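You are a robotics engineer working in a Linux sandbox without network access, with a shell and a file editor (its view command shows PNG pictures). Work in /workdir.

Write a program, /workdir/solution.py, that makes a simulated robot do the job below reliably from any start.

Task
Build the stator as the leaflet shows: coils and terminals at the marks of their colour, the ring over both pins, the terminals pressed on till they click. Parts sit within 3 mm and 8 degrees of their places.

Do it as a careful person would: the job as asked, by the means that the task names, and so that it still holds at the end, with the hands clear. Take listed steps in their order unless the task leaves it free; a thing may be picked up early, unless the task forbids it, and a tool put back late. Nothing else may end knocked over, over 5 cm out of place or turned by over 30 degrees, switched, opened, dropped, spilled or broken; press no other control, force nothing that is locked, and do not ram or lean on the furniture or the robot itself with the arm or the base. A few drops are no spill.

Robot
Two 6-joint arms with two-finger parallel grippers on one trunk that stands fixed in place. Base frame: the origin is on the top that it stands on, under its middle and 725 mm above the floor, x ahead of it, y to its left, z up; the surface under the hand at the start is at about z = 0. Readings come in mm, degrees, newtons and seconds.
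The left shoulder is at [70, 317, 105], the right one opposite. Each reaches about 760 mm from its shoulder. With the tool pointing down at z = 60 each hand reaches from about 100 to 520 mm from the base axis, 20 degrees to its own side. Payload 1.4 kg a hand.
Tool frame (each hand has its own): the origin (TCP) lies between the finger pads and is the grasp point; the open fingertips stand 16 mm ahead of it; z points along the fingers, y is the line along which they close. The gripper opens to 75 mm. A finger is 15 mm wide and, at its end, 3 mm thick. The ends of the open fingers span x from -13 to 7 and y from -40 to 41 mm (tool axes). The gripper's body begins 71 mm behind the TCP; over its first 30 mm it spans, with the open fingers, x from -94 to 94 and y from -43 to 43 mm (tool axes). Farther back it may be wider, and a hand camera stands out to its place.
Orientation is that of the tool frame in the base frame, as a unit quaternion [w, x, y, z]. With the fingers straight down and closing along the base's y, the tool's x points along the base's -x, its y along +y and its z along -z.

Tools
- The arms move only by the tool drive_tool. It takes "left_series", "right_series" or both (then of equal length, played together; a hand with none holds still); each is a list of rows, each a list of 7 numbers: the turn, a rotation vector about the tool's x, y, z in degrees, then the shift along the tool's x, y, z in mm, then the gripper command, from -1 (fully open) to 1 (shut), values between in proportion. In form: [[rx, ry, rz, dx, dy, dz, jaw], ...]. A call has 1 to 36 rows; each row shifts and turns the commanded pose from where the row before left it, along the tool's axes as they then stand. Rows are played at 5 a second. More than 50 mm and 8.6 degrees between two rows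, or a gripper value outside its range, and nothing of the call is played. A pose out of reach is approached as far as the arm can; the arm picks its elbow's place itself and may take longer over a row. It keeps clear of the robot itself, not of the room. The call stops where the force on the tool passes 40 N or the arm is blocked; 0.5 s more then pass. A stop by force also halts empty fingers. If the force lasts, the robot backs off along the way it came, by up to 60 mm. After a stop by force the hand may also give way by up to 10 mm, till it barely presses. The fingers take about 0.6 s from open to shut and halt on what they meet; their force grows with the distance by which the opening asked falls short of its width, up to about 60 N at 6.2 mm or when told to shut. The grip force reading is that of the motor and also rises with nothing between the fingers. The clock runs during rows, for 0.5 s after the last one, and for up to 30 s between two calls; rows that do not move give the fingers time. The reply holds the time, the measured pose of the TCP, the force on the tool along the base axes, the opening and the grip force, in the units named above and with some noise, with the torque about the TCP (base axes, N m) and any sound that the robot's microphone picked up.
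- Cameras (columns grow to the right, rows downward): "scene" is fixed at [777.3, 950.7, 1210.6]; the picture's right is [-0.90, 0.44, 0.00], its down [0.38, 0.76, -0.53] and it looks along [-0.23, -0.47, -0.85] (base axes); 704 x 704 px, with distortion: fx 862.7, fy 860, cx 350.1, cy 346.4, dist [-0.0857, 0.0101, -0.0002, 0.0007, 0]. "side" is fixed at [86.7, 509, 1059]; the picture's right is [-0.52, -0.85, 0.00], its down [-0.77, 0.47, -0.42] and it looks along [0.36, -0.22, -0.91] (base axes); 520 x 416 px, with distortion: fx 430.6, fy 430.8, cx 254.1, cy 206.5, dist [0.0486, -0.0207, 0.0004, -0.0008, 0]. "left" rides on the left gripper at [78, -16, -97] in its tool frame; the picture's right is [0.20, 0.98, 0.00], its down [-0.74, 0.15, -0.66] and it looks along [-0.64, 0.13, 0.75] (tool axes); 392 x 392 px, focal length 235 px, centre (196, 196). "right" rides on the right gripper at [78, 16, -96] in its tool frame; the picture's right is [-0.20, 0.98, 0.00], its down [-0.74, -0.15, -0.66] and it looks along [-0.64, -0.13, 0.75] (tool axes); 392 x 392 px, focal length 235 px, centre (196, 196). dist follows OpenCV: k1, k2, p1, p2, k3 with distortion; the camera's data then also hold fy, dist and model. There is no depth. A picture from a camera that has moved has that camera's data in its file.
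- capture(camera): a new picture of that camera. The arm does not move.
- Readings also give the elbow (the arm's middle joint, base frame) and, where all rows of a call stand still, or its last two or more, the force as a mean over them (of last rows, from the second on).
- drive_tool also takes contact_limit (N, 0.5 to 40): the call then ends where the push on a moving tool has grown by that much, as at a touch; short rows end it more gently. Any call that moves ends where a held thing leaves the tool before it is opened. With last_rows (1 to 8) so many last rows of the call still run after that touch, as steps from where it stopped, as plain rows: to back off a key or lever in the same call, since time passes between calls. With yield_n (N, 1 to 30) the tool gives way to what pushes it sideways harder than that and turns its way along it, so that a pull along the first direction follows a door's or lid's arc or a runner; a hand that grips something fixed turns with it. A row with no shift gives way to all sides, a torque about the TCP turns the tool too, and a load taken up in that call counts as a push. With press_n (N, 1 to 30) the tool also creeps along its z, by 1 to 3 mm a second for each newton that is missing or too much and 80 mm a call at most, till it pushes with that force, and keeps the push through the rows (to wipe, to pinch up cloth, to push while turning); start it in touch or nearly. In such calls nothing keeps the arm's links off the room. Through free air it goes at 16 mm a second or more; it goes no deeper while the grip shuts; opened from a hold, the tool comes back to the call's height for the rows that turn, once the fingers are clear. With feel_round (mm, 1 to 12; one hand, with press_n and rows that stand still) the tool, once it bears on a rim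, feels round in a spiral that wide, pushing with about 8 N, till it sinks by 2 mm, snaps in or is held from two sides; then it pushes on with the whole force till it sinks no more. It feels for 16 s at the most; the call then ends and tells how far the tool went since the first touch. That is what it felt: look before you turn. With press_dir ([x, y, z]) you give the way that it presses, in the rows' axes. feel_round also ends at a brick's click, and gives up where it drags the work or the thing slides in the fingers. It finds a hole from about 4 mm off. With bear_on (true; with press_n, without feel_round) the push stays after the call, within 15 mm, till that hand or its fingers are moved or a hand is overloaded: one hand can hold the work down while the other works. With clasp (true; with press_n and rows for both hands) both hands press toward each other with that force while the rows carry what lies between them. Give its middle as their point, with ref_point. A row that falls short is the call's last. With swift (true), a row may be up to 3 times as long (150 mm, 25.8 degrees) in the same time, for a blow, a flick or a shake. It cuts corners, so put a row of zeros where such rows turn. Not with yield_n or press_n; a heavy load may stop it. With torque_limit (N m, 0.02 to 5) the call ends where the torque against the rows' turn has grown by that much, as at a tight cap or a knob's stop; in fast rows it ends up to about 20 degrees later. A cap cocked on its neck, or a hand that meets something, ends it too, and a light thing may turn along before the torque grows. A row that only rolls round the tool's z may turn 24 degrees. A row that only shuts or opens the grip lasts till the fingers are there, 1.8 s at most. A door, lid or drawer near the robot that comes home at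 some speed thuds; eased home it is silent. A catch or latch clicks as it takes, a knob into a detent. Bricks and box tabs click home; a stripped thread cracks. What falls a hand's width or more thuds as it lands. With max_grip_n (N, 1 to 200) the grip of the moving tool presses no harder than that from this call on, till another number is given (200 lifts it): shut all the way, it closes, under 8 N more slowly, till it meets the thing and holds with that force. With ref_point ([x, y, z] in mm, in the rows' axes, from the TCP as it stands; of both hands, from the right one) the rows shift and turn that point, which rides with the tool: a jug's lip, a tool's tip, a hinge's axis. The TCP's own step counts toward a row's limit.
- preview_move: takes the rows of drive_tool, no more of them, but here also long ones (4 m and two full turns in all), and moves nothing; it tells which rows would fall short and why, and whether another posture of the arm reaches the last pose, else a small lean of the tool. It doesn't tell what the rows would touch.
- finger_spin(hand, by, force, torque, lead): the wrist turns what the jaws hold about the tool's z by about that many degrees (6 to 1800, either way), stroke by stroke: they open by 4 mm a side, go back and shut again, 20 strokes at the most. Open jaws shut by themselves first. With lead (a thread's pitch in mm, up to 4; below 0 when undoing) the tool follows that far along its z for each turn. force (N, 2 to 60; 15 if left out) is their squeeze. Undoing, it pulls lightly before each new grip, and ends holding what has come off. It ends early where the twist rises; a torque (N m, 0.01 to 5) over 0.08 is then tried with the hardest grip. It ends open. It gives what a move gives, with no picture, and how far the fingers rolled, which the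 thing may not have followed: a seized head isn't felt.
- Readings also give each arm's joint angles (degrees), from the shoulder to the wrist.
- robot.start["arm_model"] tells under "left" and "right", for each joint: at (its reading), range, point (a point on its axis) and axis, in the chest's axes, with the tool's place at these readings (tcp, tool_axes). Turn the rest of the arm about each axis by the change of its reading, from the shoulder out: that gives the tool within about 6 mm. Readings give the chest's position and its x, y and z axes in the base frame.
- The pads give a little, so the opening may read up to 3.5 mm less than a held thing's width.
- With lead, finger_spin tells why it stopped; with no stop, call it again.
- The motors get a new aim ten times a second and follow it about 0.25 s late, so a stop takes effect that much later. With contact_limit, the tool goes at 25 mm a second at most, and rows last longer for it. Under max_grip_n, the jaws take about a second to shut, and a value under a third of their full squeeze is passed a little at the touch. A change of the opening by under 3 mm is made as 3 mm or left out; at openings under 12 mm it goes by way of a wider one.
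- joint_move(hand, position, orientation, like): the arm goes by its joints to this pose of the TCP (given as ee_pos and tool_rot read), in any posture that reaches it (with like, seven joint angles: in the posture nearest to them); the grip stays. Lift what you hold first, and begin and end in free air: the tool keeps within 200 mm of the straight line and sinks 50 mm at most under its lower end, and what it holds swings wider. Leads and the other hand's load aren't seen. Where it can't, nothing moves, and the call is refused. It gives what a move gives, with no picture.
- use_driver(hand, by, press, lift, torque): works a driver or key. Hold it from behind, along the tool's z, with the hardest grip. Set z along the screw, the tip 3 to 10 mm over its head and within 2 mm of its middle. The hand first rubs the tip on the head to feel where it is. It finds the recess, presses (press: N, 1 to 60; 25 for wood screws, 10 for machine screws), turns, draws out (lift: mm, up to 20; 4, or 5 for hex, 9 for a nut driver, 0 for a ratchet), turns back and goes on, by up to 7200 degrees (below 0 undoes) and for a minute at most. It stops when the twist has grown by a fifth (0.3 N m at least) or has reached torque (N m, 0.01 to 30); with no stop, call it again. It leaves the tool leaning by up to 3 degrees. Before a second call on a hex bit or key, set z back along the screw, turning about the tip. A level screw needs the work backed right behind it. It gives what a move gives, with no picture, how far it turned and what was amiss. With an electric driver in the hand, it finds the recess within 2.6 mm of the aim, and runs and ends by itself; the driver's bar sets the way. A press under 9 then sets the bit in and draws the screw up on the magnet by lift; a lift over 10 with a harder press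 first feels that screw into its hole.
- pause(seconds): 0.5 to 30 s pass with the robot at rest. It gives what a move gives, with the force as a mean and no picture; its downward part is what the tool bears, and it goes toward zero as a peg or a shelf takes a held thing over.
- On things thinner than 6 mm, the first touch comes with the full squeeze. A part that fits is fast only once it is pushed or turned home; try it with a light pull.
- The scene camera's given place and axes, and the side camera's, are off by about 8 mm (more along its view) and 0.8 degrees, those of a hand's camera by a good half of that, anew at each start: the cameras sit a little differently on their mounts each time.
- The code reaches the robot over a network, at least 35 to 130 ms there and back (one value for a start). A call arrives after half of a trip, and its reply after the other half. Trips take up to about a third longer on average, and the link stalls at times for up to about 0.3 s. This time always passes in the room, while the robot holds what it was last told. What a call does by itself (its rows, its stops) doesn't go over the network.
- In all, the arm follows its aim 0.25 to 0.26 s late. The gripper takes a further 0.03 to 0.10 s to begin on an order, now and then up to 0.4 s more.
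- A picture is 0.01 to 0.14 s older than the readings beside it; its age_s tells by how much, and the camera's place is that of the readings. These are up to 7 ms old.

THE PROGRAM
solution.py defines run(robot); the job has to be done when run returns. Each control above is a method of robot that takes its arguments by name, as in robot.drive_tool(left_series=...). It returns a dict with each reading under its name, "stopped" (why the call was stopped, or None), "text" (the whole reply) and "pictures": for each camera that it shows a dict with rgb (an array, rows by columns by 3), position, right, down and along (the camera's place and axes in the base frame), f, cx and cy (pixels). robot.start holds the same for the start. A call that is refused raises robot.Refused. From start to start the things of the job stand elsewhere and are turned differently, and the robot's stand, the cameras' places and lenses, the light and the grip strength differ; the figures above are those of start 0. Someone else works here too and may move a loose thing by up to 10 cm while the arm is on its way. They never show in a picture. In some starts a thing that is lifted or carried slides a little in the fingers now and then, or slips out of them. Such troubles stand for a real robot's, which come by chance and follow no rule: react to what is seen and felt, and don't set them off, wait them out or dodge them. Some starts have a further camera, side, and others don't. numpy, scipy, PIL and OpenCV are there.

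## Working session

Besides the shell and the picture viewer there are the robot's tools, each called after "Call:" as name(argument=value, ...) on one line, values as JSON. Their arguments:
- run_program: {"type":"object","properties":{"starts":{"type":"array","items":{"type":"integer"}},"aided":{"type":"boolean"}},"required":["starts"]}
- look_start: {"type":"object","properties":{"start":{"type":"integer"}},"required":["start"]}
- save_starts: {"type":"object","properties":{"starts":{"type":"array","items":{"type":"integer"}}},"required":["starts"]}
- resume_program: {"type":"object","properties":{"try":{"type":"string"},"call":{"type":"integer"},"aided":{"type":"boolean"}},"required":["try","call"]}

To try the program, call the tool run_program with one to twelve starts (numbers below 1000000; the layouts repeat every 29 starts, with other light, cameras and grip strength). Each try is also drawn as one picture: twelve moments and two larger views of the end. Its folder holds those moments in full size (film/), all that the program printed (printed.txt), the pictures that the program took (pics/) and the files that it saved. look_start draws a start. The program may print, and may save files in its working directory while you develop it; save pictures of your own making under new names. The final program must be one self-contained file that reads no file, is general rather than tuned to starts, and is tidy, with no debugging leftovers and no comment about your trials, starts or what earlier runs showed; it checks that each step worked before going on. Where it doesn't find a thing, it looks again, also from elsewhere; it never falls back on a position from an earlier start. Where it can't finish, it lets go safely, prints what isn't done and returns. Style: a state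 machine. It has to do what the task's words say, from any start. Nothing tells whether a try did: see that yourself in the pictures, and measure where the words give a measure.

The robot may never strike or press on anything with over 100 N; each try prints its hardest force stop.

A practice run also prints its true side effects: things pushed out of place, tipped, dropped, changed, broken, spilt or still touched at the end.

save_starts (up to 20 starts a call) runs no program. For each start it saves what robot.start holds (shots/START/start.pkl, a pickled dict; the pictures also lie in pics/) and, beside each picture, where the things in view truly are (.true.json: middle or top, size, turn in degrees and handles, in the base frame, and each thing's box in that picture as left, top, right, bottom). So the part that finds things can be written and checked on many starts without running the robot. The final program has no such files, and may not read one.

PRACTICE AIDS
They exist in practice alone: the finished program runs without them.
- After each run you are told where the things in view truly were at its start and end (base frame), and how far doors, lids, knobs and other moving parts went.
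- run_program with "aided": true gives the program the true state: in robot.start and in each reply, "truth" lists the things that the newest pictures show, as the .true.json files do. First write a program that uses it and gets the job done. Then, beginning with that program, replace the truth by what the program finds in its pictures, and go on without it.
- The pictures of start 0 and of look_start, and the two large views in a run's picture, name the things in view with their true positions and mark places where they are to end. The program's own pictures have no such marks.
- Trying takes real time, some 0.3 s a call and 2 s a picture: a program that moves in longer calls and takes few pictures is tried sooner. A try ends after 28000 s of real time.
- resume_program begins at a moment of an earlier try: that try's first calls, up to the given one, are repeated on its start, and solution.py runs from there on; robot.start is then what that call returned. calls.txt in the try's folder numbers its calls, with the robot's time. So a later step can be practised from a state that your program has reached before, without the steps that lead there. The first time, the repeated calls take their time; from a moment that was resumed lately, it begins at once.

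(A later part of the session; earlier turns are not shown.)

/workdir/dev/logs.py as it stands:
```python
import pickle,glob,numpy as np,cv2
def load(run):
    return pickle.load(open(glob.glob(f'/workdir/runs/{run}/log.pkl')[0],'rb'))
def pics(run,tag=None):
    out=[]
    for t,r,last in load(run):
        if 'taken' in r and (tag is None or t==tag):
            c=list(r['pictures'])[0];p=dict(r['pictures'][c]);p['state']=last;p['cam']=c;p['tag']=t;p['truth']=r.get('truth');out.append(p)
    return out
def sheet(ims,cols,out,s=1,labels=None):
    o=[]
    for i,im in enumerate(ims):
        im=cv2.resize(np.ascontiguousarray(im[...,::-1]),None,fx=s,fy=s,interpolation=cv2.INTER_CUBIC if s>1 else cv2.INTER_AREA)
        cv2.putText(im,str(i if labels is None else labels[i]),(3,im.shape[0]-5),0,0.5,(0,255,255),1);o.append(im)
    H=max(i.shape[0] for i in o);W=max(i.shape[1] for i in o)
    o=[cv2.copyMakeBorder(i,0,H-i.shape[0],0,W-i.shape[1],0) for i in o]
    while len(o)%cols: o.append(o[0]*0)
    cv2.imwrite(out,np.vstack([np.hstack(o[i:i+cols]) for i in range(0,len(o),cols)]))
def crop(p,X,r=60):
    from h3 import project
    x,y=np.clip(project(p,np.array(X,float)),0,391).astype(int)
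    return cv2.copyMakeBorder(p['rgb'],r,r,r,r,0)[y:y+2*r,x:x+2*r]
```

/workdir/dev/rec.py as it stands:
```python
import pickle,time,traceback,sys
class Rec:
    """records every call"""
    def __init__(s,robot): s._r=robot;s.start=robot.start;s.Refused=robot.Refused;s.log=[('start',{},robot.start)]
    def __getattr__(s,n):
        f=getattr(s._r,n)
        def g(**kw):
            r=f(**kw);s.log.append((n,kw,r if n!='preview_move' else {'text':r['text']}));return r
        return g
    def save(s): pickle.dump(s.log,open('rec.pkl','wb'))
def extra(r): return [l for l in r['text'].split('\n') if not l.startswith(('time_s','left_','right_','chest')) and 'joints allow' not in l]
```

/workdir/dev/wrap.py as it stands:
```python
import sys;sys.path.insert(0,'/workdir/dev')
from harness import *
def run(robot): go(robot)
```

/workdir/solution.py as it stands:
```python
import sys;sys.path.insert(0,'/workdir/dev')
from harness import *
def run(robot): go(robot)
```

```bash
cd /workdir && cat dev/harness.py dev/st.py dev/lg dev/ed.py; cp dev/wrap.py solution.py
```

```text
"""dev wrapper: records calls, logs to file, pickles the job"""
import sys,time,pickle,traceback,builtins,os,glob
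import S
from S import *
from rec import Rec,extra
def snapshot(job,name):
    keep=[(o,o.robot) for o in [job]+job.arms];views=(getattr(job,'views',None),)
    for o,_ in keep: o.robot=None
    job.views=[];cams=job.cameras;job.cameras={k:(copy.copy(v),h) for k,(v,h) in cams.items()}
    for v,_ in job.cameras.values(): v.__dict__.pop('likeness',None);v.rgb=None
    pickle.dump(job,open(name,'wb'))
    for o,r in keep: o.robot=r
    job.views=views[0];job.cameras=cams
def _shape_reduce(s): return (tuple,())
def go(robot,body=None,resume=None):
    r=Rec(robot);f=open('log.txt','w');t0=time.time();base=resume[1] if resume else 0
    def pr(*a):
        tt=next((x[2]['time_s'] for x in r.log[::-1] if 'time_s' in x[2]),0)
        if a[0]=='STATE':
            if a[1] in('choose','fetch','set_down','insert_coil','lay_ring','fit_terminal'): snapshot(job,'snap_%d_%s.pkl'%(base+len(r.log)-1,a[1]))
            if a[1]=='choose': return
        builtins.print('[%d %.0fs p%d]'%(base+len(r.log)-1,tt,sum(x[0]=='capture' for x in r.log)),*['%.2f'%x if isinstance(x,(float,np.floating)) else np.array2string(x,precision=1) if isinstance(x,np.ndarray) and x.size<7 else x for x in a],file=f,flush=True)
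    S.note=pr;S.print=lambda *a:pr('PRINT',*a);state=None
    if resume:
        job=pickle.load(open(glob.glob('/workdir/runs/%s*/snap_%d_%s.pkl'%resume)[0],'rb'))
        for o in [job]+job.arms: o.robot=r
        state=getattr(job,resume[2])
    else: job=S.Job(r)
    try: body(job,pr) if body else job.run(state)
    except BaseException: pr(traceback.format_exc())
    finally:
        pr('end real %.0f cpu %.0f'%(time.time()-t0,time.process_time()));r.save();snapshot(job,'snap_end.pkl')
"""st.py RUN : short account of each start"""
import sys,glob,re
for d in sorted(glob.glob(f'/workdir/runs/{sys.argv[1]}*')) if len(sys.argv)==2 else [x for a in sys.argv[1:] for x in glob.glob(f'/workdir/runs/{a}*')]:
    try: T=open(d+'/log.txt').read()
    except OSError: continue
    L=T.splitlines();c=lambda k:sum(k in l for l in L)
    print('==',d.split('/')[-1],L[-1][:70],'| fetch',c('STATE fetch'),'set_down',c('STATE set_down'),'drag',c('raked'),'felt',c('] felt'),'surveys',c('] survey'),'push',c('STATE push_home'),'barred',c('barred'))
    for l in L:
        if re.search(r'PRINT|Error|passed its limit|blocked|out of reach',l): print('  ',l[:150].replace('PRINT ','').replace('STOPPED ',''))
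#!/bin/bash
# lg RUN from to [exclude]
awk -F'[][ ]' -v a=$2 -v b=$3 '$2>=a && $2<=b' /workdir/runs/$1*/log.txt | grep -v -E "${4:-settle|lower|STATE fetch|] housing}" | sed 's/stopped in row/row/; s/: the force on the tool changed by as much as was asked; the commanded pose now l[ie]*//' | cut -c1-170
def sub(f,*pairs):
    import glob
    p=glob.glob('/workdir/src/'+f+'_*.py')[0];s=open(p).read()
    for a,b in zip(pairs[::2],pairs[1::2]):
        if isinstance(a,tuple):
            i=s.index(a[0]);j=s.index(a[1],i) if a[1] else len(s);s=s[:i]+b+s[j:]
        else:
            assert s.count(a)==1,(f,s.count(a),a);s=s.replace(a,b)
    open(p,'w').write(s)
```

Call:
run_program(starts=[5,2,8,13])

```text
start 5: the program ran to its end; ended at 1663 s after 1280 calls; force stops 0; side effects: none; picture: runs/029_start5/film.png
truly, at the start (base frame, mm): red coil middle [174.0, -64.0, 31.0], turned -45.0 degrees; red coil middle [555.0, -298.0, 26.0], turned 37.0 degrees; yellow coil middle [224.0, -113.0, 31.0], turned -45.0 degrees; yellow coil middle [404.0, -396.0, 31.0], turned -46.0 degrees; blue coil middle [139.0, -99.0, 31.0], turned -45.0 degrees; blue coil middle [612.0, -349.0, 26.0], turned 116.0 degrees; red coil middle [453.0, -446.0, 31.0], turned -46.0 degrees; red coil middle [112.0, -193.0, 26.0], turned 123.0 degrees; yellow coil middle [489.0, -411.0, 31.0], turned -46.0 degrees; yellow coil middle [378.0, -31.0, 26.0], turned -13.0 degrees; blue coil middle [440.0, -361.0, 31.0], turned -46.0 degrees; blue coil middle [259.0, -77.0, 31.0], turned -45.0 degrees; connection ring middle [93.0, 113.0, 13.0], turned 38.0 degrees; red terminal middle [521.0, -579.0, 8.0], turned -28.0 degrees; yellow terminal middle [616.0, -532.0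, 8.0], turned 177.0 degrees; blue terminal middle [800.0, -377.0, 8.0], turned 87.0 degrees
truly, at the end (base frame, mm): red coil middle [317.0, -184.0, 46.0], turned 166.0 degrees; red coil middle [330.0, -161.0, 46.0], turned 135.0 degrees; yellow coil middle [405.0, -161.0, 46.0], turned 45.0 degrees; yellow coil middle [331.0, -235.0, 46.0], turned -136.0 degrees; blue coil middle [381.0, -147.0, 46.0], turned 75.0 degrees; blue coil middle [354.0, -148.0, 46.0], turned 105.0 degrees; red coil middle [405.0, -235.0, 46.0], turned -45.0 degrees; red coil middle [419.0, -212.0, 46.0], turned -16.0 degrees; yellow coil middle [419.0, -184.0, 46.0], turned 15.0 degrees; yellow coil middle [318.0, -211.0, 46.0], turned -164.0 degrees; blue coil middle [382.0, -249.0, 46.0], turned -76.0 degrees; blue coil middle [354.0, -248.0, 46.0], turned -105.0 degrees; connection ring middle [363.0, -193.0, 84.0], turned -45.0 degrees; red terminal middle [317.0, -202.0, 99.0], turned 126.0 degrees; yellow terminal middle [331.0, -234.0, 99.0], turned 111.0 degrees; blue terminal middle [326.0, -492.0, 14.0], turned 167.0 degrees

start 2: the program ran to its end; ended at 1060 s after 847 calls; force stops 0; side effects: none; picture: runs/029_start2/film.png
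truly, at the start (base frame, mm): red coil middle [477.0, 426.0, 31.0], turned -124.0 degrees; red coil middle [269.0, 7.0, 31.0], turned -128.0 degrees; yellow coil middle [438.0, 368.0, 31.0], turned -124.0 degrees; yellow coil middle [138.0, 213.0, 26.0], turned -52.0 degrees; blue coil middle [435.0, 454.0, 31.0], turned -124.0 degrees; blue coil middle [226.0, -48.0, 31.0], turned -128.0 degrees; red coil middle [91.0, 3.0, 27.0], turned -54.0 degrees; red coil middle [396.0, 396.0, 31.0], turned -124.0 degrees; yellow coil middle [187.0, -17.0, 31.0], turned -128.0 degrees; yellow coil middle [623.0, 294.0, 26.0], turned 142.0 degrees; blue coil middle [230.0, 38.0, 31.0], turned -128.0 degrees; blue coil middle [518.0, 283.0, 26.0], turned 137.0 degrees; connection ring middle [703.0, 471.0, 13.0], turned 88.0 degrees; red terminal middle [105.0, 107.0, 8.0], turned -105.0 degrees; yellow terminal middle [130.0, -134.0, 8.0], turned -165.0 degrees; blue terminal middle [240.0, -178.0, 8.0], turned 98.0 degrees
truly, at the end (base frame, mm): red coil middle [354.0, 147.0, 46.0], turned -105.0 degrees; red coil middle [405.0, 236.0, 46.0], turned 45.0 degrees; yellow coil middle [382.0, 147.0, 46.0], turned -75.0 degrees; yellow coil middle [355.0, 249.0, 46.0], turned 106.0 degrees; blue coil middle [419.0, 184.0, 46.0], turned -15.0 degrees; blue coil middle [317.0, 185.0, 46.0], turned -165.0 degrees; red coil middle [381.0, 249.0, 46.0], turned 75.0 degrees; red coil middle [331.0, 161.0, 46.0], turned -135.0 degrees; yellow coil middle [405.0, 160.0, 46.0], turned -45.0 degrees; yellow coil middle [331.0, 235.0, 46.0], turned 135.0 degrees; blue coil middle [317.0, 212.0, 46.0], turned 165.0 degrees; blue coil middle [419.0, 212.0, 46.0], turned 15.0 degrees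; connection ring middle [372.0, 202.0, 84.0], turned -135.0 degrees; red terminal middle [363.0, 248.0, 99.0], turned -117.0 degrees; yellow terminal middle [331.0, 233.0, 99.0], turned -125.0 degrees; blue terminal middle [317.0, 202.0, 99.0], turned -151.0 degrees

start 8: the program ran to its end; ended at 751 s after 480 calls; force stops 0; side effects: none; picture: runs/029_start8/film.png
truly, at the start (base frame, mm): red coil middle [484.0, 466.0, 31.0], turned -125.0 degrees; red coil middle [410.0, 37.0, 26.0], turned 100.0 degrees; yellow coil middle [444.0, 409.0, 31.0], turned -125.0 degrees; yellow coil middle [131.0, 149.0, 31.0], turned -137.0 degrees; blue coil middle [443.0, 495.0, 31.0], turned -125.0 degrees; blue coil middle [331.0, -46.0, 26.0], turned -22.0 degrees; red coil middle [31.0, 118.0, 26.0], turned 51.0 degrees; red coil middle [403.0, 438.0, 31.0], turned -125.0 degrees; yellow coil middle [114.0, 64.0, 31.0], turned -137.0 degrees; yellow coil middle [610.0, 382.0, 26.0], turned -46.0 degrees; blue coil middle [165.0, 112.0, 31.0], turned -137.0 degrees; blue coil middle [537.0, 380.0, 27.0], turned 129.0 degrees; connection ring middle [672.0, 568.0, 13.0], turned -34.0 degrees; red terminal middle [-33.0, 116.0, 8.0], turned 45.0 degrees; yellow terminal middle [67.0, -102.0, 8.0], turned -7.0 degrees; blue terminal middle [240.0, -26.0, 8.0], turned 157.0 degrees
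truly, at the end (base frame, mm): red coil middle [381.0, 249.0, 46.0], turned 75.0 degrees; red coil middle [353.0, 147.0, 46.0], turned -104.0 degrees; yellow coil middle [405.0, 161.0, 46.0], turned -47.0 degrees; yellow coil middle [381.0, 147.0, 46.0], turned -74.0 degrees; blue coil middle [443.0, 495.0, 31.0], turned -125.0 degrees; blue coil middle [331.0, -46.0, 26.0], turned -22.0 degrees; red coil middle [404.0, 235.0, 46.0], turned 42.0 degrees; red coil middle [331.0, 161.0, 46.0], turned -134.0 degrees; yellow coil middle [331.0, 235.0, 46.0], turned 134.0 degrees; yellow coil middle [589.0, 347.0, 26.0], turned -15.0 degrees; blue coil middle [165.0, 112.0, 31.0], turned -137.0 degrees; blue coil middle [537.0, 383.0, 27.0], turned 131.0 degrees; connection ring middle [672.0, 568.0, 13.0], turned -34.0 degrees; red terminal middle [-33.0, 116.0, 8.0], turned 45.0 degrees; yellow terminal middle [67.0, -102.0, 8.0], turned -7.0 degrees; blue terminal middle [240.0, -26.0, 8.0], turned 157.0 degrees

start 13: the program ran to its end; ended at 1081 s after 680 calls; force stops 0; side effects: none; picture: runs/029_start13/film.png
truly, at the start (base frame, mm): red coil middle [197.0, -32.0, 31.0], turned -45.0 degrees; red coil middle [487.0, -260.0, 27.0], turned -26.0 degrees; yellow coil middle [247.0, -82.0, 31.0], turned -45.0 degrees; yellow coil middle [334.0, -360.0, 26.0], turned -133.0 degrees; blue coil middle [101.0, -125.0, 18.0], turned 33.0 degrees; blue coil middle [584.0, -282.0, 26.0], turned -7.0 degrees; red coil middle [235.0, -437.0, 26.0], turned 74.0 degrees; red coil middle [158.0, -263.0, 26.0], turned 61.0 degrees; yellow coil middle [518.0, -398.0, 31.0], turned -45.0 degrees; yellow coil middle [233.0, 3.0, 31.0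], turned -45.0 degrees; blue coil middle [432.0, -307.0, 27.0], turned 138.0 degrees; blue coil middle [282.0, -47.0, 31.0], turned -45.0 degrees; connection ring middle [105.0, 125.0, 13.0], turned -20.0 degrees; red terminal middle [427.0, -578.0, 8.0], turned -161.0 degrees; yellow terminal middle [616.0, -463.0, 8.0], turned -21.0 degrees; blue terminal middle [578.0, -487.0, 8.0], turned -101.0 degrees
truly, at the end (base frame, mm): red coil middle [419.0, -212.0, 46.0], turned -16.0 degrees; red coil middle [405.0, -235.0, 46.0], turned -46.0 degrees; yellow coil middle [330.0, -235.0, 46.0], turned -134.0 degrees; yellow coil middle [404.0, -160.0, 46.0], turned 44.0 degrees; blue coil middle [101.0, -125.0, 18.0], turned 33.0 degrees; blue coil middle [381.0, -249.0, 46.0], turned -74.0 degrees; red coil middle [317.0, -184.0, 46.0], turned 165.0 degrees; red coil middle [330.0, -161.0, 46.0], turned 134.0 degrees; yellow coil middle [418.0, -184.0, 46.0], turned 15.0 degrees; yellow coil middle [318.0, -211.0, 46.0], turned -165.0 degrees; blue coil middle [381.0, -147.0, 46.0], turned 75.0 degrees; blue coil middle [354.0, -248.0, 46.0], turned -105.0 degrees; connection ring middle [105.0, 125.0, 13.0], turned -20.0 degrees; red terminal middle [427.0, -578.0, 8.0], turned -161.0 degrees; yellow terminal middle [616.0, -463.0, 8.0], turned -21.0 degrees; blue terminal middle [578.0, -487.0, 8.0], turned -101.0 degrees
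```

```bash
cd /workdir && python3 dev/st.py 029 && cat dev/rp.py dev/pv.py dev/mp.py dev/why.py
```

```text
== 029_start13 [680 1081s p171] end real 895 cpu 279 | fetch 16 set_down 2 drag 0 felt 0 surveys 89 push 0 barred 0
   [465 635s p93] Trouble: the blue coil isn't where it was.
   [519 733s p113] Trouble: there is no clear way.
   [521 737s p113] Trouble: there is no clear way.
   [678 1079s p171] Not done: 1 x blue coil not in place.
   [678 1079s p171] Not done: 1 x ring not in place.
   [678 1079s p171] Not done: 1 x yellow terminal not in place.
   [678 1079s p171] Not done: 1 x red terminal not in place.
   [678 1079s p171] Not done: 1 x blue terminal not in place.
== 029_start2 [847 1060s p149] end real 876 cpu 182 | fetch 28 set_down 9 drag 4 felt 0 surveys 2 push 0 barred 2
   [746 932s p133] Trouble: the blue terminal isn't gripped.
   [752 938s p134] Trouble: the blue terminal isn't where it was.
== 029_start5 [1280 1663s p242] end real 1366 cpu 320 | fetch 45 set_down 15 drag 15 felt 1 surveys 26 push 1 barred 8
   [76 141s p23] Trouble: the red coil has slipped out.
   [111 181s p32] Trouble: the red coil isn't where it was.
   [416 561s p83] Trouble: the yellow coil has slipped out.
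   [422 565s p86] Trouble: there is no way to take the yellow coil.
   [768 1009s p146] Trouble: there is no clear way.
   [777 1023s p147] Trouble: there is no clear way.
   [959 1250s p179] Trouble: the red terminal isn't where it was.
   [1047 1370s p194] Trouble: something is under the fingers.
   [1053 1374s p195] Trouble: the blue terminal isn't where it was.
   [1221 1574s p221] Trouble: the blue terminal isn't where it was.
   [1231 1582s p225] Trouble: the blue terminal isn't where it was.
   [1247 1600s p231] Trouble: the blue terminal isn't where it was.
   [1278 1659s p242] Not done: 1 x blue terminal not in place.
== 029_start8 [480 751s p116] end real 656 cpu 203 | fetch 14 set_down 1 drag 3 felt 0 surveys 41 push 0 barred 0
   [338 512s p73] Trouble: the yellow coil isn't where it was.
   [391 610s p92] Trouble: the yellow coil isn't where it was.
   [442 688s p104] Trouble: the yellow coil isn't where it was.
   [452 700s p108] Trouble: the yellow coil isn't where it was.
   [476 743s p116] Trouble: the yellow coil isn't where it was.
   [478 748s p116] Not done: 1 x yellow coil not in place.
   [478 748s p116] Not done: 4 x blue coil not in place.
   [478 748s p116] Not done: 1 x ring not in place.
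   [478 748s p116] Not done: 1 x yellow terminal not in place.
   [478 748s p116] Not done: 1 x red terminal not in place.
   [478 748s p116] Not done: 1 x blue terminal not in place.
"""replay: job=at(run,call) runs the present code on the recorded replies, from the last snapshot before call"""
from viz import *
import S,pickle,glob,sys,re,os
from logs import sheet
from t2 import views
class Stop(BaseException): pass
class Fake:
    def __init__(s,L,i,end): s.L,s.i,s.end,s.start=L,i,end,L[0][2]
    Refused=type('R',(Exception,),{})
    def __getattr__(s,n):
        if n.startswith('_'): raise AttributeError(n)
        def g(**kw):
            if s.i>=s.end or s.i+1>=len(s.L): raise Stop
            s.i+=1;assert s.L[s.i][0]==n,(s.i,n,s.L[s.i][0]);return s.L[s.i][2]
        return g
def folder(run): return glob.glob(f'/workdir/runs/{run}*')[0]
_R={}
def rec(run):
    if run not in _R: _R[run]=pickle.load(open(folder(run)+'/rec.pkl','rb'))
    return _R[run]
def show(*a): print(*['%.2f'%x if isinstance(x,(float,np.floating)) else np.array2string(x,precision=1) if isinstance(x,np.ndarray) and x.size<7 else x for x in a])
def at(run,call,verbose=False,first=None):
    L=rec(run);snaps=sorted((int(m[1]),m[2]!='choose',m[2],f) for f in glob.glob(folder(run)+'/snap_*_*.pkl') for m in [re.search(r'snap_(\d+)_(\w+)\.pkl',f)] if int(m[1])<=(call if first is None else first))
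    S.note=show if verbose else lambda *a:None
    if snaps:
        i,_,st,f=snaps[-1];job=pickle.load(open(f,'rb'));r=Fake(L,i,call)
        for o in [job]+job.arms: o.robot=r
        st=getattr(job,st)
    else: job=S.Job(Fake(L,0,call));st=None
    try: job.run(st)
    except Stop: pass
    return job
def pcall(run,p): return [i for i,x in enumerate(rec(run)) if x[0]=='capture'][p-1]
def atp(run,p,after=True,**k):
    """job just after (or before) picture p was dealt with, and the view"""
    job=at(run,pcall(run,p)-(not after),**k);return job,views(job.arm,rec(run)[:pcall(run,p)+1])[p]
def parts(job):
    for p in job.world.parts: print('%-16s'%p,p.place.round(1),p.pose[2,:3].round(2),round(bearing(p.pose[:3,0])),'q%.0f d%.2f'%(p.quality,p.detail),'placed'*p.placed,p.failures or '')
def ov(job,v,s=2): return overlay(v,[(p.shape,p.pose) for p in job.world.parts]+[(housing_shape(),job.world.housing)],s)
def save(ims,cols=None,s=1):
    if os.path.exists('/workdir/v/a.png'): os.remove('/workdir/v/a.png')
    sheet(ims,cols or len(ims),'/workdir/v/a.png',s)
def path_of(run,call):
    job=at(run,call-1);arm=job.arm;L=rec(run);rows=np.array(L[call][1][arm.side+'_series']);P=[tool_pose(arm.base,arm.aim)]
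    for r in rows: P.append(P[-1]@shift(r[3:6])@turn(r[:3]))
    return job,solve_joints(arm.base,np.array(P))
def show_path(run,c,world=None):
    job,J=path_of(run,c);arm=job.arm;ob=Obstacles(world or job.world);r=rec(run)[c][2]
    print(c,r.get('stopped'),r[arm.side+'_ee_pos'],r[arm.side+'_joint angles'])
    for j in J:
        h=arm.hand_pose(j);w=round(arm.span)
        print(j.round(),h[:3,3].round(),h[:3,2].round(1),'tips',[round(float(ob.depth(h,tip_points(w),l))) for l in range(3)],'hand',[round(float(ob.depth(h,hand_points(w),l))) for l in range(4)],np.round(travel_depth(arm,ob,j,w)))
    return job
"""pv.py run i j k ... [scale] : sheet of captures"""
import sys,pickle,glob
from logs import sheet
def caps(run):
    L=pickle.load(open(glob.glob(f'/workdir/runs/{run}*/rec.pkl')[0],'rb'))
    return [list(r['pictures'].values())[0] for n,k,r in L if n=='capture']
if __name__=='__main__':
    C=caps(sys.argv[1]);ix=[]
    for a in sys.argv[3:]:
        ix+=list(range(int(a.split('-')[0]),min(len(C),int(a.split('-')[-1])+1)))
    s=float(sys.argv[2]);sheet([C[i-1]['rgb'] for i in ix],max(1,int(1600/392/s)),'/workdir/v/a.png',s,ix)
from rp import *
def snap(run,c,st='*'): 
    job=pickle.load(open(sorted(glob.glob(folder(run)+f'/snap_{c}_{st}.pkl' if c!='end' else folder(run)+'/snap_end.pkl'))[-1],'rb'));return job
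def hmap(job,centre,r=300,but=(),marks=(),s=2):
    ob=Obstacles(job.world,*but);H=ob.maps[0]
    im=cv2.applyColorMap(np.uint8(np.clip(np.sqrt(H/120)*255,0,255)),cv2.COLORMAP_TURBO)[...,::-1].copy()
    px=lambda p:tuple(((np.array(p[:2])-MAP_LOW)/2).astype(int).tolist())
    cv2.circle(im,px(job.arm.base),24,(255,255,255),1)
    for m in marks: cv2.circle(im,px(m),2,(255,255,255),-1)
    x,y=px(centre);R=r//2;im=cv2.copyMakeBorder(im,R,R,R,R,0)[y:y+2*R,x:x+2*R]
    return cv2.resize(im[::-1],None,None,s,s,0)
_snap=snap
def snap(*a):
    job=_snap(*a)
    for arm in job.arms:
        if len(arm.errors)==18: arm.errors=np.r_[arm.errors,0,0]
    return job
from mp import *
def why(job,part):
    arm=job.arm;ob=Obstacles(job.world,part);G=grasps_of(part.kind);H=part.pose@np.array([g.pose for g in G]);print(part,part.place.round(),part.pose[:3,:3].T.round(2).tolist())
    for i,(g,h) in enumerate(zip(G,H)):
        lean=angle_between(h[:3,2],-Z)
        if lean>60 or abs(h[2,1])>.6: continue
        j=arm.joints_for(h);j2=arm.joints_for(raised(h,HOVER));w=round(g.width+14)
        if slack(j)>-5: print(i,g.width,'lean %.0f close %.2f slack %.0f %.0f self %.0f tips %.0f arm %.0f'%(lean,h[2,1],slack(j),slack(j2),self_depth(arm,j),ob.depth(h,tip_points(w),0),arm_depth(arm,ob,j,w,1)),j.round())
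if __name__=='__main__':
  for c in (556,'end'):
    job=snap('027_start5',c);why(job,job.world.loose('coil')[0])
```

```bash
cd /workdir && dev/lg 029_start8 290 480 | head -120
```

```text
[290 454s p64]   opened 85.58 [-1.1  0.5  0.2]
[292 456s p64]   lifted 115.80
[292 456s p64] STATE check_seat
[293 456s p65] MEASURE yellow coil [ 0.3 -0.2  2.3  0.4  0.8  0.3] [0, 0, 0, 0, 0, 0]
[300 462s p67] MEASURE yellow coil [-0.8  0.5 -0.1  0.5  0.5 -0.5] [54, 27, 26, 0, 0, 0, 26, 23, 19, 0, 0, 0]
[300 462s p67] take yellow coil [114.4 145.3  31.7] [-0. -0.  1.] -138.23 130.80 0.00 grasp 13 1 0.57 [-233.5  -33.7  -42.     0.2   -0.8   77.1]
[303 466s p68] take yellow coil [114.7 145.   32.3] [-0.  0.  1.] -138.20 88.42 0.00 grasp 13 1 -1.00 [ 0.2  0.1  0.6 -0.8 -0.2  0. ]
[309 476s p68] shut 17.90 51.6 [0.4 0.5 0.2]
[312 478s p69] hold 79.88 [-1.2  0.1  0.8  0.2  0.4  0.5] 17.90
[312 478s p69] in hand [-2.   0.1  0.4  0.2  0.4  0.5]
[312 478s p69] STATE insert_coil
[316 482s p70] hold 55.56 [ 0.1  0.2 -0.8 -0.6 -0.6 -0.6] 17.90
[324 492s p71] hold 38.95 [ 1.1 -0.2  1.2  0.6  4.4  0.2] 17.90
[328 501s p71] lined up [ 0.2 -0.8 34.1 -0.2  0.1 -0. ]
[330 503s p71] STOPPED row 8 (left hand) [ 1.1 -0.6 -0.8]
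[330 503s p71] in [ 0.2 -1.6 11.5 -0.4 -0.1 -0. ]
[331 505s p71]   opened 90.40 [ 0.4 -0.1  0.1]
[333 507s p71]   lifted 120.67
[333 507s p71] STATE check_seat
[334 507s p72] MEASURE yellow coil [ 0.6 -0.1  1.5  1.3  0.2  0.3] [45, 45, 0, 0, 0, 0]
[338 512s p73] PRINT Trouble: the yellow coil isn't where it was.
[338 512s p73] STATE recover
[340 517s p73] STATE search
[340 517s p73] STATE survey
[345 519s p76] survey [588. 364.   0.] 15 10
[348 529s p77] survey [ 164. -300.    0.] 14 10
[351 535s p78] survey [332. 204.   0.] 14 10
[354 538s p79] survey [260.  44.   0.] 14 10
[357 545s p80] survey [236. 420.   0.] 14 10
[360 549s p81] survey [636. 156.   0.] 14 10
[363 553s p82] survey [420. 588.   0.] 14 10
[368 564s p83] survey [-12. 284.   0.] 14 10
[371 571s p84] survey [ 412. -180.    0.] 14 10
[374 575s p85] survey [532.   4.   0.] 14 10
[377 582s p86] survey [  4. 508.   0.] 14 10
[377 582s p86] survey [-36. -28.   0.] 14 10
[380 591s p87] survey [388. 244.   0.] 15 10
[383 598s p88] survey [228. 676.   0.] 15 10
[383 598s p88] STATE search
[383 598s p88] STATE survey
[388 606s p91] survey [596. 364.   0.] 16 10
[391 610s p92] PRINT Trouble: the yellow coil isn't where it was.
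[391 610s p92] STATE recover
[393 616s p92] STATE search
[393 616s p92] STATE survey
[398 618s p95] survey [580. 364.   0.] 15 10
[401 623s p96] survey [220. 260.   0.] 15 10
[404 627s p97] survey [428. 116.   0.] 15 10
[407 630s p98] survey [188. -92.   0.] 15 10
[410 637s p99] survey [372. 500.   0.] 15 10
[413 642s p100] survey [716. 196.   0.] 16 10
[416 646s p101] drag yellow coil [599.2 373.2  20.8] [-55.4 -42.8   0. ] [625.6 397.4  20.3] [  6.6  63.2  33.3  60.3  -0.2 -68.5]
[419 655s p102] drag yellow coil [603.5 370.2  24.7] [-55.6 -42.5   0. ] [629.9 395.3  19.5] [15.3 65.  31.6 60.8 -3.3 73. ]
[426 672s p102] STOPPED row 1 (left hand) [-3.3 -1.3 -1.2]
[428 673s p102]   raked [-17.   -9.8  -1.4  -0.1  -0.4   0.3] [5.9 2.1 1.1]
[430 675s p102]   raked [-37.2 -24.4  -2.2  -0.1   0.1   0.4] [ 3.1  0.9 -0.1]
[432 677s p102]   raked [-55.7 -39.4  -0.7  -0.    0.1   0.4] [ 3.2  1.6 -0.9]
[442 688s p104] PRINT Trouble: the yellow coil isn't where it was.
[442 688s p104] STATE recover
[444 693s p104] STATE search
[444 693s p104] STATE survey
[449 695s p107] survey [556. 300.   0.] 16 10
[452 700s p108] PRINT Trouble: the yellow coil isn't where it was.
[452 700s p108] STATE recover
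[454 705s p108] STATE search
[454 705s p108] STATE survey
[459 709s p111] survey [236. 148.   0.] 15 10
[462 713s p112] survey [148. 428.   0.] 15 10
[465 717s p113] survey [-108.  268.    0.] 15 10
[470 731s p114] survey [ 292. -220.    0.] 16 10
[473 739s p115] survey [396. 324.   0.] 17 11
[476 743s p116] PRINT Trouble: the yellow coil isn't where it was.
[476 743s p116] STATE recover
[478 748s p116] STATE give_up
[478 748s p116] PRINT Not done: 1 x yellow coil not in place.
[478 748s p116] PRINT Not done: 4 x blue coil not in place.
[478 748s p116] PRINT Not done: 1 x ring not in place.
[478 748s p116] PRINT Not done: 1 x yellow terminal not in place.
[478 748s p116] PRINT Not done: 1 x red terminal not in place.
[478 748s p116] PRINT Not done: 1 x blue terminal not in place.
[478 748s p116] STATE finish
[480 751s p116] end real 656 cpu 203
```

View /workdir/runs/029_start8/film.png

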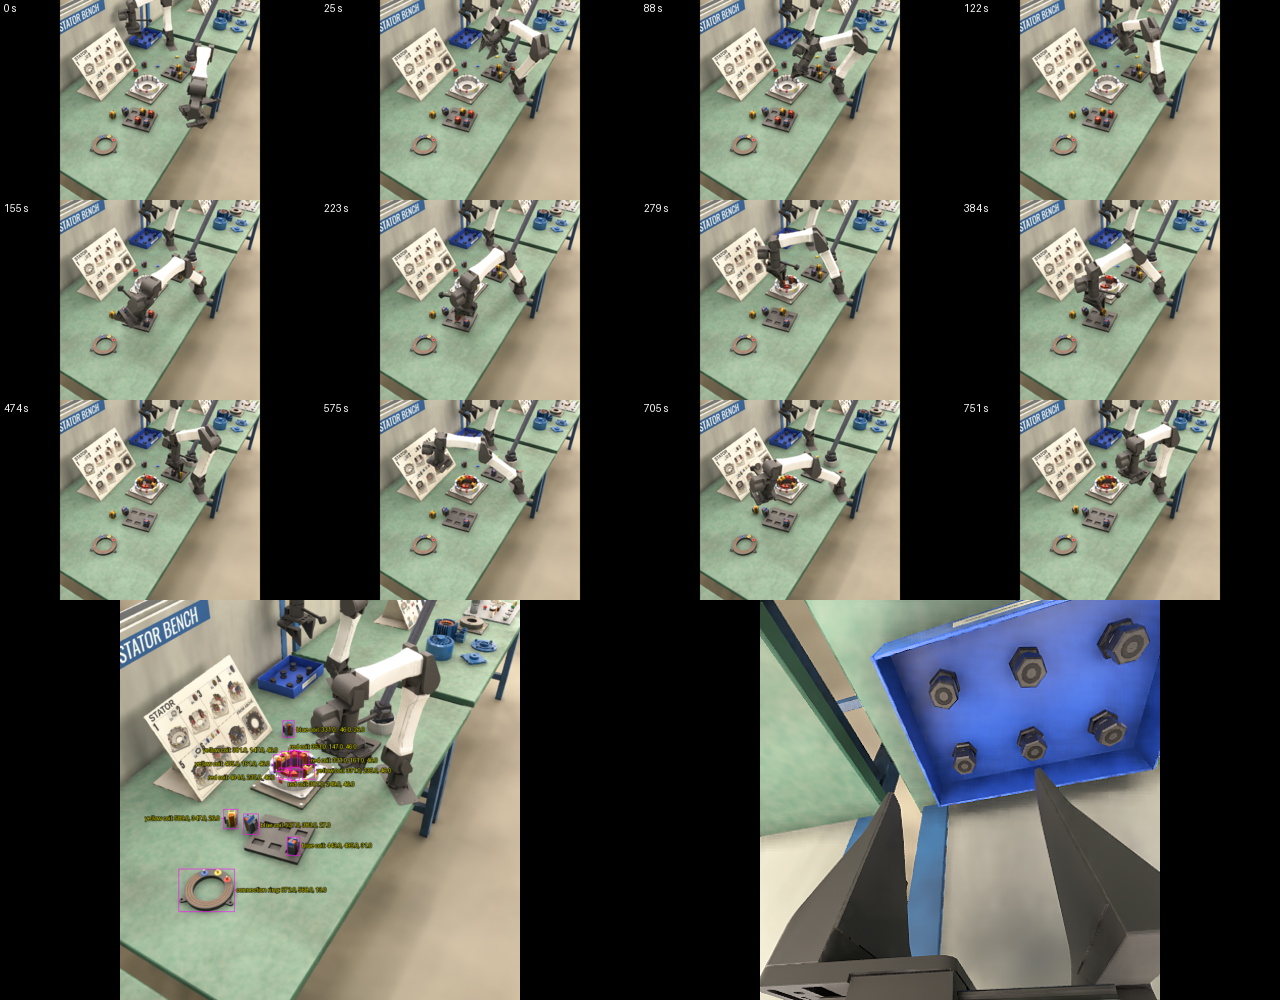

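```bash
cd /workdir/dev && python3 pv.py 029_start8 1 73 76 91 92 100 101 102 103 104 107 108 116; cat ../src/g_finding.py
```

```text
# ---------------------------------------------------------------------------------------------- finding things


def top_view(view, image, z, low, high, cell):
    """An image of a view as it would look from straight above, if all in it lay at the height z."""
    plane = grid(np.arange(low[0], high[0], cell), np.arange(low[1], high[1], cell))
    return sample(image, view.project(np.dstack([plane, np.full(plane.shape[:2], z)])))


def find_housing(view, low=(-100, -750), high=(800, 750), cell=2):
    """Seeks the twelve marks on their white rim. Returns a score and the pose, which may be half a turn off."""
    image = top_view(view, view.rgb, RIM, low, high, cell)
    red, green, blue = np.moveaxis(image, -1, 0)
    value, least = image.max(-1) + 20, image.min(-1)
    tints = np.dstack([red - np.maximum(green, blue), np.minimum(red, green) - blue, 1.3 * (blue - np.maximum(red, green))])
    tints = 127 * (tints / value[..., None] + 1)
    marks = cv2.GaussianBlur(ramp(tints - cv2.medianBlur(np.uint8(tints.clip(0, 255)), 15), 0, 25), (0, 0), 1.2)
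    white = ramp(least / value, 0.55, 0.7) * ramp(least / np.percentile(view.rgb.max(-1), 70), 0.7, 0.9)
    white = cv2.GaussianBlur(np.float32(white), (0, 0), 1)
    border = 80 // cell

    def around(layer, radius, angle):
        x, y = border + (polar(radius, angle)[:2] / cell).round().astype(int)
        return layer[y:y + layer.shape[0] - 2 * border, x:x + layer.shape[1] - 2 * border]

    best = 0, np.eye(4)
    for yaw in range(0, 30, 3):
        gaps = [around(white, 71.5, yaw + 30 * slot + 15) for slot in range(12)]
        seen = [around(marks, 74.4, yaw + 30 * slot) * (gaps[slot] + gaps[slot - 1])[..., None] / 2 for slot in range(12)]
        for first in range(6):
            scores = sum(seen[(first + slot) % 12][..., slot_colour(slot)] for slot in range(12))
            if scores.max() > best[0]:
                cells = np.array(np.unravel_index(scores.argmax(), scores.shape)[::-1]) + border
                best = scores.max(), shift([*(low + cell * cells), 0]) @ turn((yaw + 30 * first) * Z)
    return best


def find_leaflet(views, housing):
    """Seeks the outline of the leaflet, which faces the housing from beyond it. Returns a score and the pose."""
    corners = np.array([[0, -208, 0], [0, 208, 0], [-150, 208, 260], [-150, -208, 260]])
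    outline = [(np.linspace(a, b, 9)[1:-1], 8 * (c - b) / norm(c - b))
               for a, b, c in zip(corners, np.roll(corners, -1, 0), np.roll(corners, -2, 0))]
    sides = [np.vstack([points + side * inward for points, inward in outline]) for side in (1, -1)]
    offsets = grid(np.arange(-330, -100, 6), np.arange(-200, 201, 6), [0]).reshape(-1, 1, 3)
    lights = []
    for view in views:
        paper = np.log(view.rgb[..., 0] + 20) * ramp(view.rgb.min(-1) / (view.rgb.max(-1) + 1), 0.3, 0.5)
        lights.append(np.dstack([cv2.GaussianBlur(paper, (0, 0), 1), view.uncovered()]))
    best = 0, np.eye(4)
    for yaw in range(0, 360, 2):
        frame = shift(housing[:3, 3]) @ turn(yaw * Z)
        if frame[:3, 0] @ housing[:3, 3] < 0.3 * norm(housing[:3, 3]):
            scores = 0
            for view, light in zip(views, lights):
                inside, outside = (sample(light, view.project(apply(frame, points + offsets))) for points in sides)
                scores += ((np.clip(inside[..., 0] - outside[..., 0], -0.1, 0.3) - 0.08) * inside[..., 1] * outside[..., 1]).sum(1)
            if scores.max() > best[0]:
                best = scores.max(), frame @ shift(offsets[scores.argmax(), 0])
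    return best


@dataclass(eq=False)
class Part:
    kind: str
    colour: int
    pose: np.ndarray
    detail: float = 0.0
    quality: float = 0.0
    evidence: float = 0.0
    sure: bool = False
    placed: bool = False
    clicked: bool = False
    failures: int = 0
    doubts: int = 0
    failed_grasps: tuple = ()

    @property
    def shape(self):
        return ring_shape() if self.kind == "ring" else {"coil": coil_shape, "terminal": terminal_shape}[self.kind](self.colour)

    @property
    def place(self):
        return self.pose[:3, 3]

    @property
    def known(self):
        """Whether it is made out for sure, or has at least held up in a near view."""
        return self.sure or self.detail > 0.75 and self.failures < 2

    def __str__(self):
        return "ring" if self.kind == "ring" else f"{COLOURS[self.colour]} {self.kind}"


# The directions in a part's own axes that can point up when it rests, the usual ones first.
RESTS = {"coil": ([Z], [X, -X, [0.26, 0.97, 0], [0.26, -0.97, 0], [-0.83, 0.55, 0], [-0.83, -0.55, 0], -Z]),
         "terminal": ([X, Z], []), "ring": ([Z], [])}

# How many mm of a part's edges must be found to trust its kind and pose.
SURE_LENGTHS = {"coil": 45, "terminal": 28, "ring": 100}


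def resting(shape, up, place, yaws, support=0.0):
    """The poses, one for each yaw, of a shape that rests at a place with a direction of its own pointing up."""
    up = np.array(up) / norm(up)
    tip = turn(180 * X if up[2] < -0.99 else angle_between(up, Z) * np.cross(up, Z) / max(norm(np.cross(up, Z)), 1e-9))
    return shift([*place[:2], support - (shape.corners @ up).min()]) @ spin(2, np.array(yaws, float)) @ tip


def refined(view, part, sigma=(6, 6, 5, 3, 3, 12), reaches=(4, 2.5, 1.5), least=25):
    """The part as the view's edges place it, with a quality of zero if they don't bear it out over that many mm at least."""
    pose, share, length = fit_pose([(view, part.shape)], part.pose, sigma, reaches)
    agreement = colour_agreement(view, part.shape, pose)
    sound = share > 0.25 and agreement > 0.4 and length > least * view.scale(pose[:3, 3])
    detail, quality = view.scale(pose[:3, 3]), sound * length * share * agreement
    return replace(part, pose=pose, detail=detail, quality=quality, sure=quality > SURE_LENGTHS[part.kind] * max(detail, 0.7))


END_FOR_END = shift(-7 * Z) @ turn(180 * Y)


def tip_evidence(view, part):
    """How much better patches of even colour explain a terminal's two ends as it is posed than end for end."""
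    span = np.arange(-20, 20.1, 0.4) * view.scale(part.place)
    pixels = (view.project(apply(part.pose, -3.5 * Z)) + grid(span, span)).reshape(-1, 2)
    casts = [view.cast(part.shape, pose, pixels) for pose in (part.pose, part.pose @ END_FOR_END)]
    body, brass = (np.uint8((casts[0][1] == kind) | (casts[1][1] == kind)).reshape(len(span), -1) for kind in (part.colour, BRASS))
    keep = (cv2.dilate(brass, np.ones((11, 11))) > cv2.morphologyEx(body, cv2.MORPH_GRADIENT, np.ones((7, 7)))).ravel()
    keep &= view.inside(pixels) & (view.free_range(pixels) > norm(part.place - view.pose[:3, 3]) - 10)
    if keep.sum() < 50:
        return 0.0
    ends = norm(pixels[keep, None] - view.project(apply(part.pose, [9 * Z, -16 * Z])), axis=-1).argmin(1)
    colours = np.log(sample(view.rgb, pixels[keep, None])[:, 0] + 30)
    colours -= 0.6 * colours.mean(1, keepdims=True)
    misfits = []
    for _, materials, normals in casts:
        patches = (2 * materials + abs(normals[:, 2]).round())[keep] + 20 * ends
        misfits.append(sum(np.log(colours[patches == patch].var(0).sum() + 0.002) * (patches == patch).sum() for patch in set(patches)))
    return (misfits[1] - misfits[0]) / 1000


def socket_evidence(view, part):
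    """How well it fits a terminal's pose that the end turned to the camera has a dark middle, or has none."""
    eye = apply(inverse(part.pose), view.pose[:3, 3])
    facing = -eye[2] / norm(eye)
    circles = apply(part.pose, [[polar(radius, angle, -14 if facing > 0 else 7.5) for angle in range(0, 360, 20)] for radius in (1, 5.5)])
    if abs(facing) < 0.4 or not view.shows(circles[0]).all():
        return 0.0
    middle, rim = np.median(np.log(sample(view.rgb, view.project(circles))[..., 1] + 20), axis=1)
    return 0.4 * facing * (np.clip(rim - middle, 0, 0.8) - 0.27)


def right_way_round(view, part, before=None):
    """The part; a terminal is turned end for end if the view and what was known before speak for that."""
    if part.kind != "terminal":
        return part
    evidence = tip_evidence(view, part) + socket_evidence(view, part)
    if before is not None:
        evidence += 0.5 * before.evidence * before.pose[:3, 2] @ part.pose[:3, 2]
    return replace(part, pose=part.pose @ END_FOR_END if evidence < 0 else part.pose, evidence=abs(evidence))


def tipped(view, part):
    """The part, tipped and turned step by step until its picture fits best; it may lean on something."""
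    pose, turns = part.pose, np.vstack([np.zeros(6), np.eye(6)[3:], -np.eye(6)[3:]])
    for step in (20, 20, 12, 12, 6):
        pose = match(view, part.shape, [nudge(pose, step * way) for way in turns], 6)[0][1]
    return refined(view, replace(part, pose=pose), (6, 6, 8, 10, 10, 12), (6, 4, 4, 2.5, 2.5, 1.5))


def grounded(view, part):
    """A part that seems about as high as the top is taken to rest on it, which tells its range better than its size does."""
    lowest = apply(part.pose, part.shape.corners)[:, 2].min()
    if lowest > (3 if part.kind == "coil" else 7) or part.kind == "coil" and part.detail > 1.2:
        return part
    pose = part.pose
    if part.kind != "coil":
        up = pose[2, :3] * ([0, 0, 1] if abs(pose[2, 2]) > 0.7 else [1, 1, 0])
        axis = np.cross(pose[:3, :3] @ up / norm(up), Z)
        pose = nudge(pose, np.r_[0, 0, 0, np.degrees(axis)])
    ray = part.place - view.pose[:3, 3]
    pose = shift(-ray / ray[2] * apply(pose, part.shape.corners)[:, 2].min()) @ pose
    found = refined(view, replace(part, pose=pose), (3, 3, 0.1, 0.3, 0.3, 5), (2.5, 1.5))
    return found if found.quality > 0.5 * part.quality else part


def identify(view, colour, pixel):
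    """The coil or terminal that best explains the colour at a pixel, or None."""
    found = []
    behind = view.pose[2, 3] + view.free_range(np.array([pixel]))[0] * view.rays(pixel)[2]
    supports = [0] if behind < 5 else [support for support in (10, FLOOR, RIM, COIL_TOP, RING_TOP) if abs(support - behind) < 30]
    for support, rarity, kind in itertools.product(supports, (0, 1), ("terminal", "coil")):
        shape = Part(kind, colour, None).shape
        for up in RESTS[kind][rarity]:
            lift = support or 2 * (kind == "coil")
            height = resting(shape, up, (0, 0), [0], lift)[0, 2, 3]
            yaws = [0] if kind == "terminal" and up[2] else range(0, 360, 15)
            poses = resting(shape, up, view.at_height(pixel, height), yaws, lift)
            matches = match(view, shape, poses, 0.6 * shape.radius)
            other = next((item for item in matches if norm(rotation_vector(item[1] @ inverse(matches[0][1]))) > 100), None)
            found += [(item[0] * (1 - 0.1 * rarity), Part(kind, colour, item[1])) for item in (matches[0], other) if item]
    found.sort(key=lambda item: -item[0])
    coils, terminals = ([part for score, part in found if part.kind == kind and score > 60] for kind in ("coil", "terminal"))
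    best = max((refined(view, part) for part in coils[:5] + terminals[:2]), key=lambda part: part.quality, default=None)
    if coils and not best.sure and view.scale(coils[0].place) > 0.8:
        best = max([best, *(tipped(view, part) for part in coils[:6])], key=lambda part: part.quality)
    return best if best and best.quality else None


def colour_spots(view):
    """The patches of part colours that no known body explains, as (colour, pixel), the largest first."""
    spots = []
    for colour in COLOURS:
        mask = np.uint8((view.likeness[..., colour] > 0.5) * view.uncovered((colour, COPPER, DARK, BRASS)))
        count, labels = cv2.connectedComponents(cv2.dilate(mask, np.ones((5, 5))))
        for label in range(1, count):
            pixels = np.argwhere((labels == label) & (mask > 0))[:, ::-1]
            place = view.at_height(pixels.mean(0), 20)
            area = len(pixels) / view.scale(place) ** 2
            if len(pixels) > 12 and 50 < area < 3000 and norm(place - view.pose[:3, 3]) < 600:
                spots.append((area, colour, pixels.mean(0)))
    return [spot[1:] for spot in sorted(spots, key=lambda spot: -spot[0])]


def identify_ring(view, spots):
    """The ring, if two of the spots are discs on it, or None."""
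    found = []
    for (first, a), (second, b) in itertools.combinations(spots, 2):
        discs = [polar(51, POSTS[colour]) for colour in (first, second)]
        a, b = view.at_height([a, b], 12) * [1, 1, 0]
        if first != second and abs(norm(b - a) - norm(discs[1] - discs[0])) < 7:
            pose = shift((a + b) / 2) @ turn((bearing(b - a) - bearing(discs[1] - discs[0])) * Z) @ shift(-(discs[0] + discs[1]) / 2)
            score, pose = match(view, ring_shape(), [nudge(pose, np.array([0, 0, 0, 0, 0, yaw])) for yaw in (-4, 0, 4)], 10)[0]
            if score > 900:
                found.append(refined(view, Part("ring", RED, pose), (6, 6, 4, 2, 2, 6), (6, 4, 2.5, 1.5)))
    best = max(found, key=lambda part: part.quality, default=None)
    return best if best and best.sure else None


def seek_ring(view, place):
    """The ring as it lies on or near its place on the housing."""
    poses = [place @ turn(yaw * Z) for yaw in range(-30, 31, 5)]
    fits = [refined(view, Part("ring", RED, pose), (8, 8, 6, 6, 6, 6), (8, 6, 4, 2.5, 1.5)) for _, pose in match(view, ring_shape(), poses, 35)[:3]]
    return max(fits, key=lambda fit: fit.quality)
```

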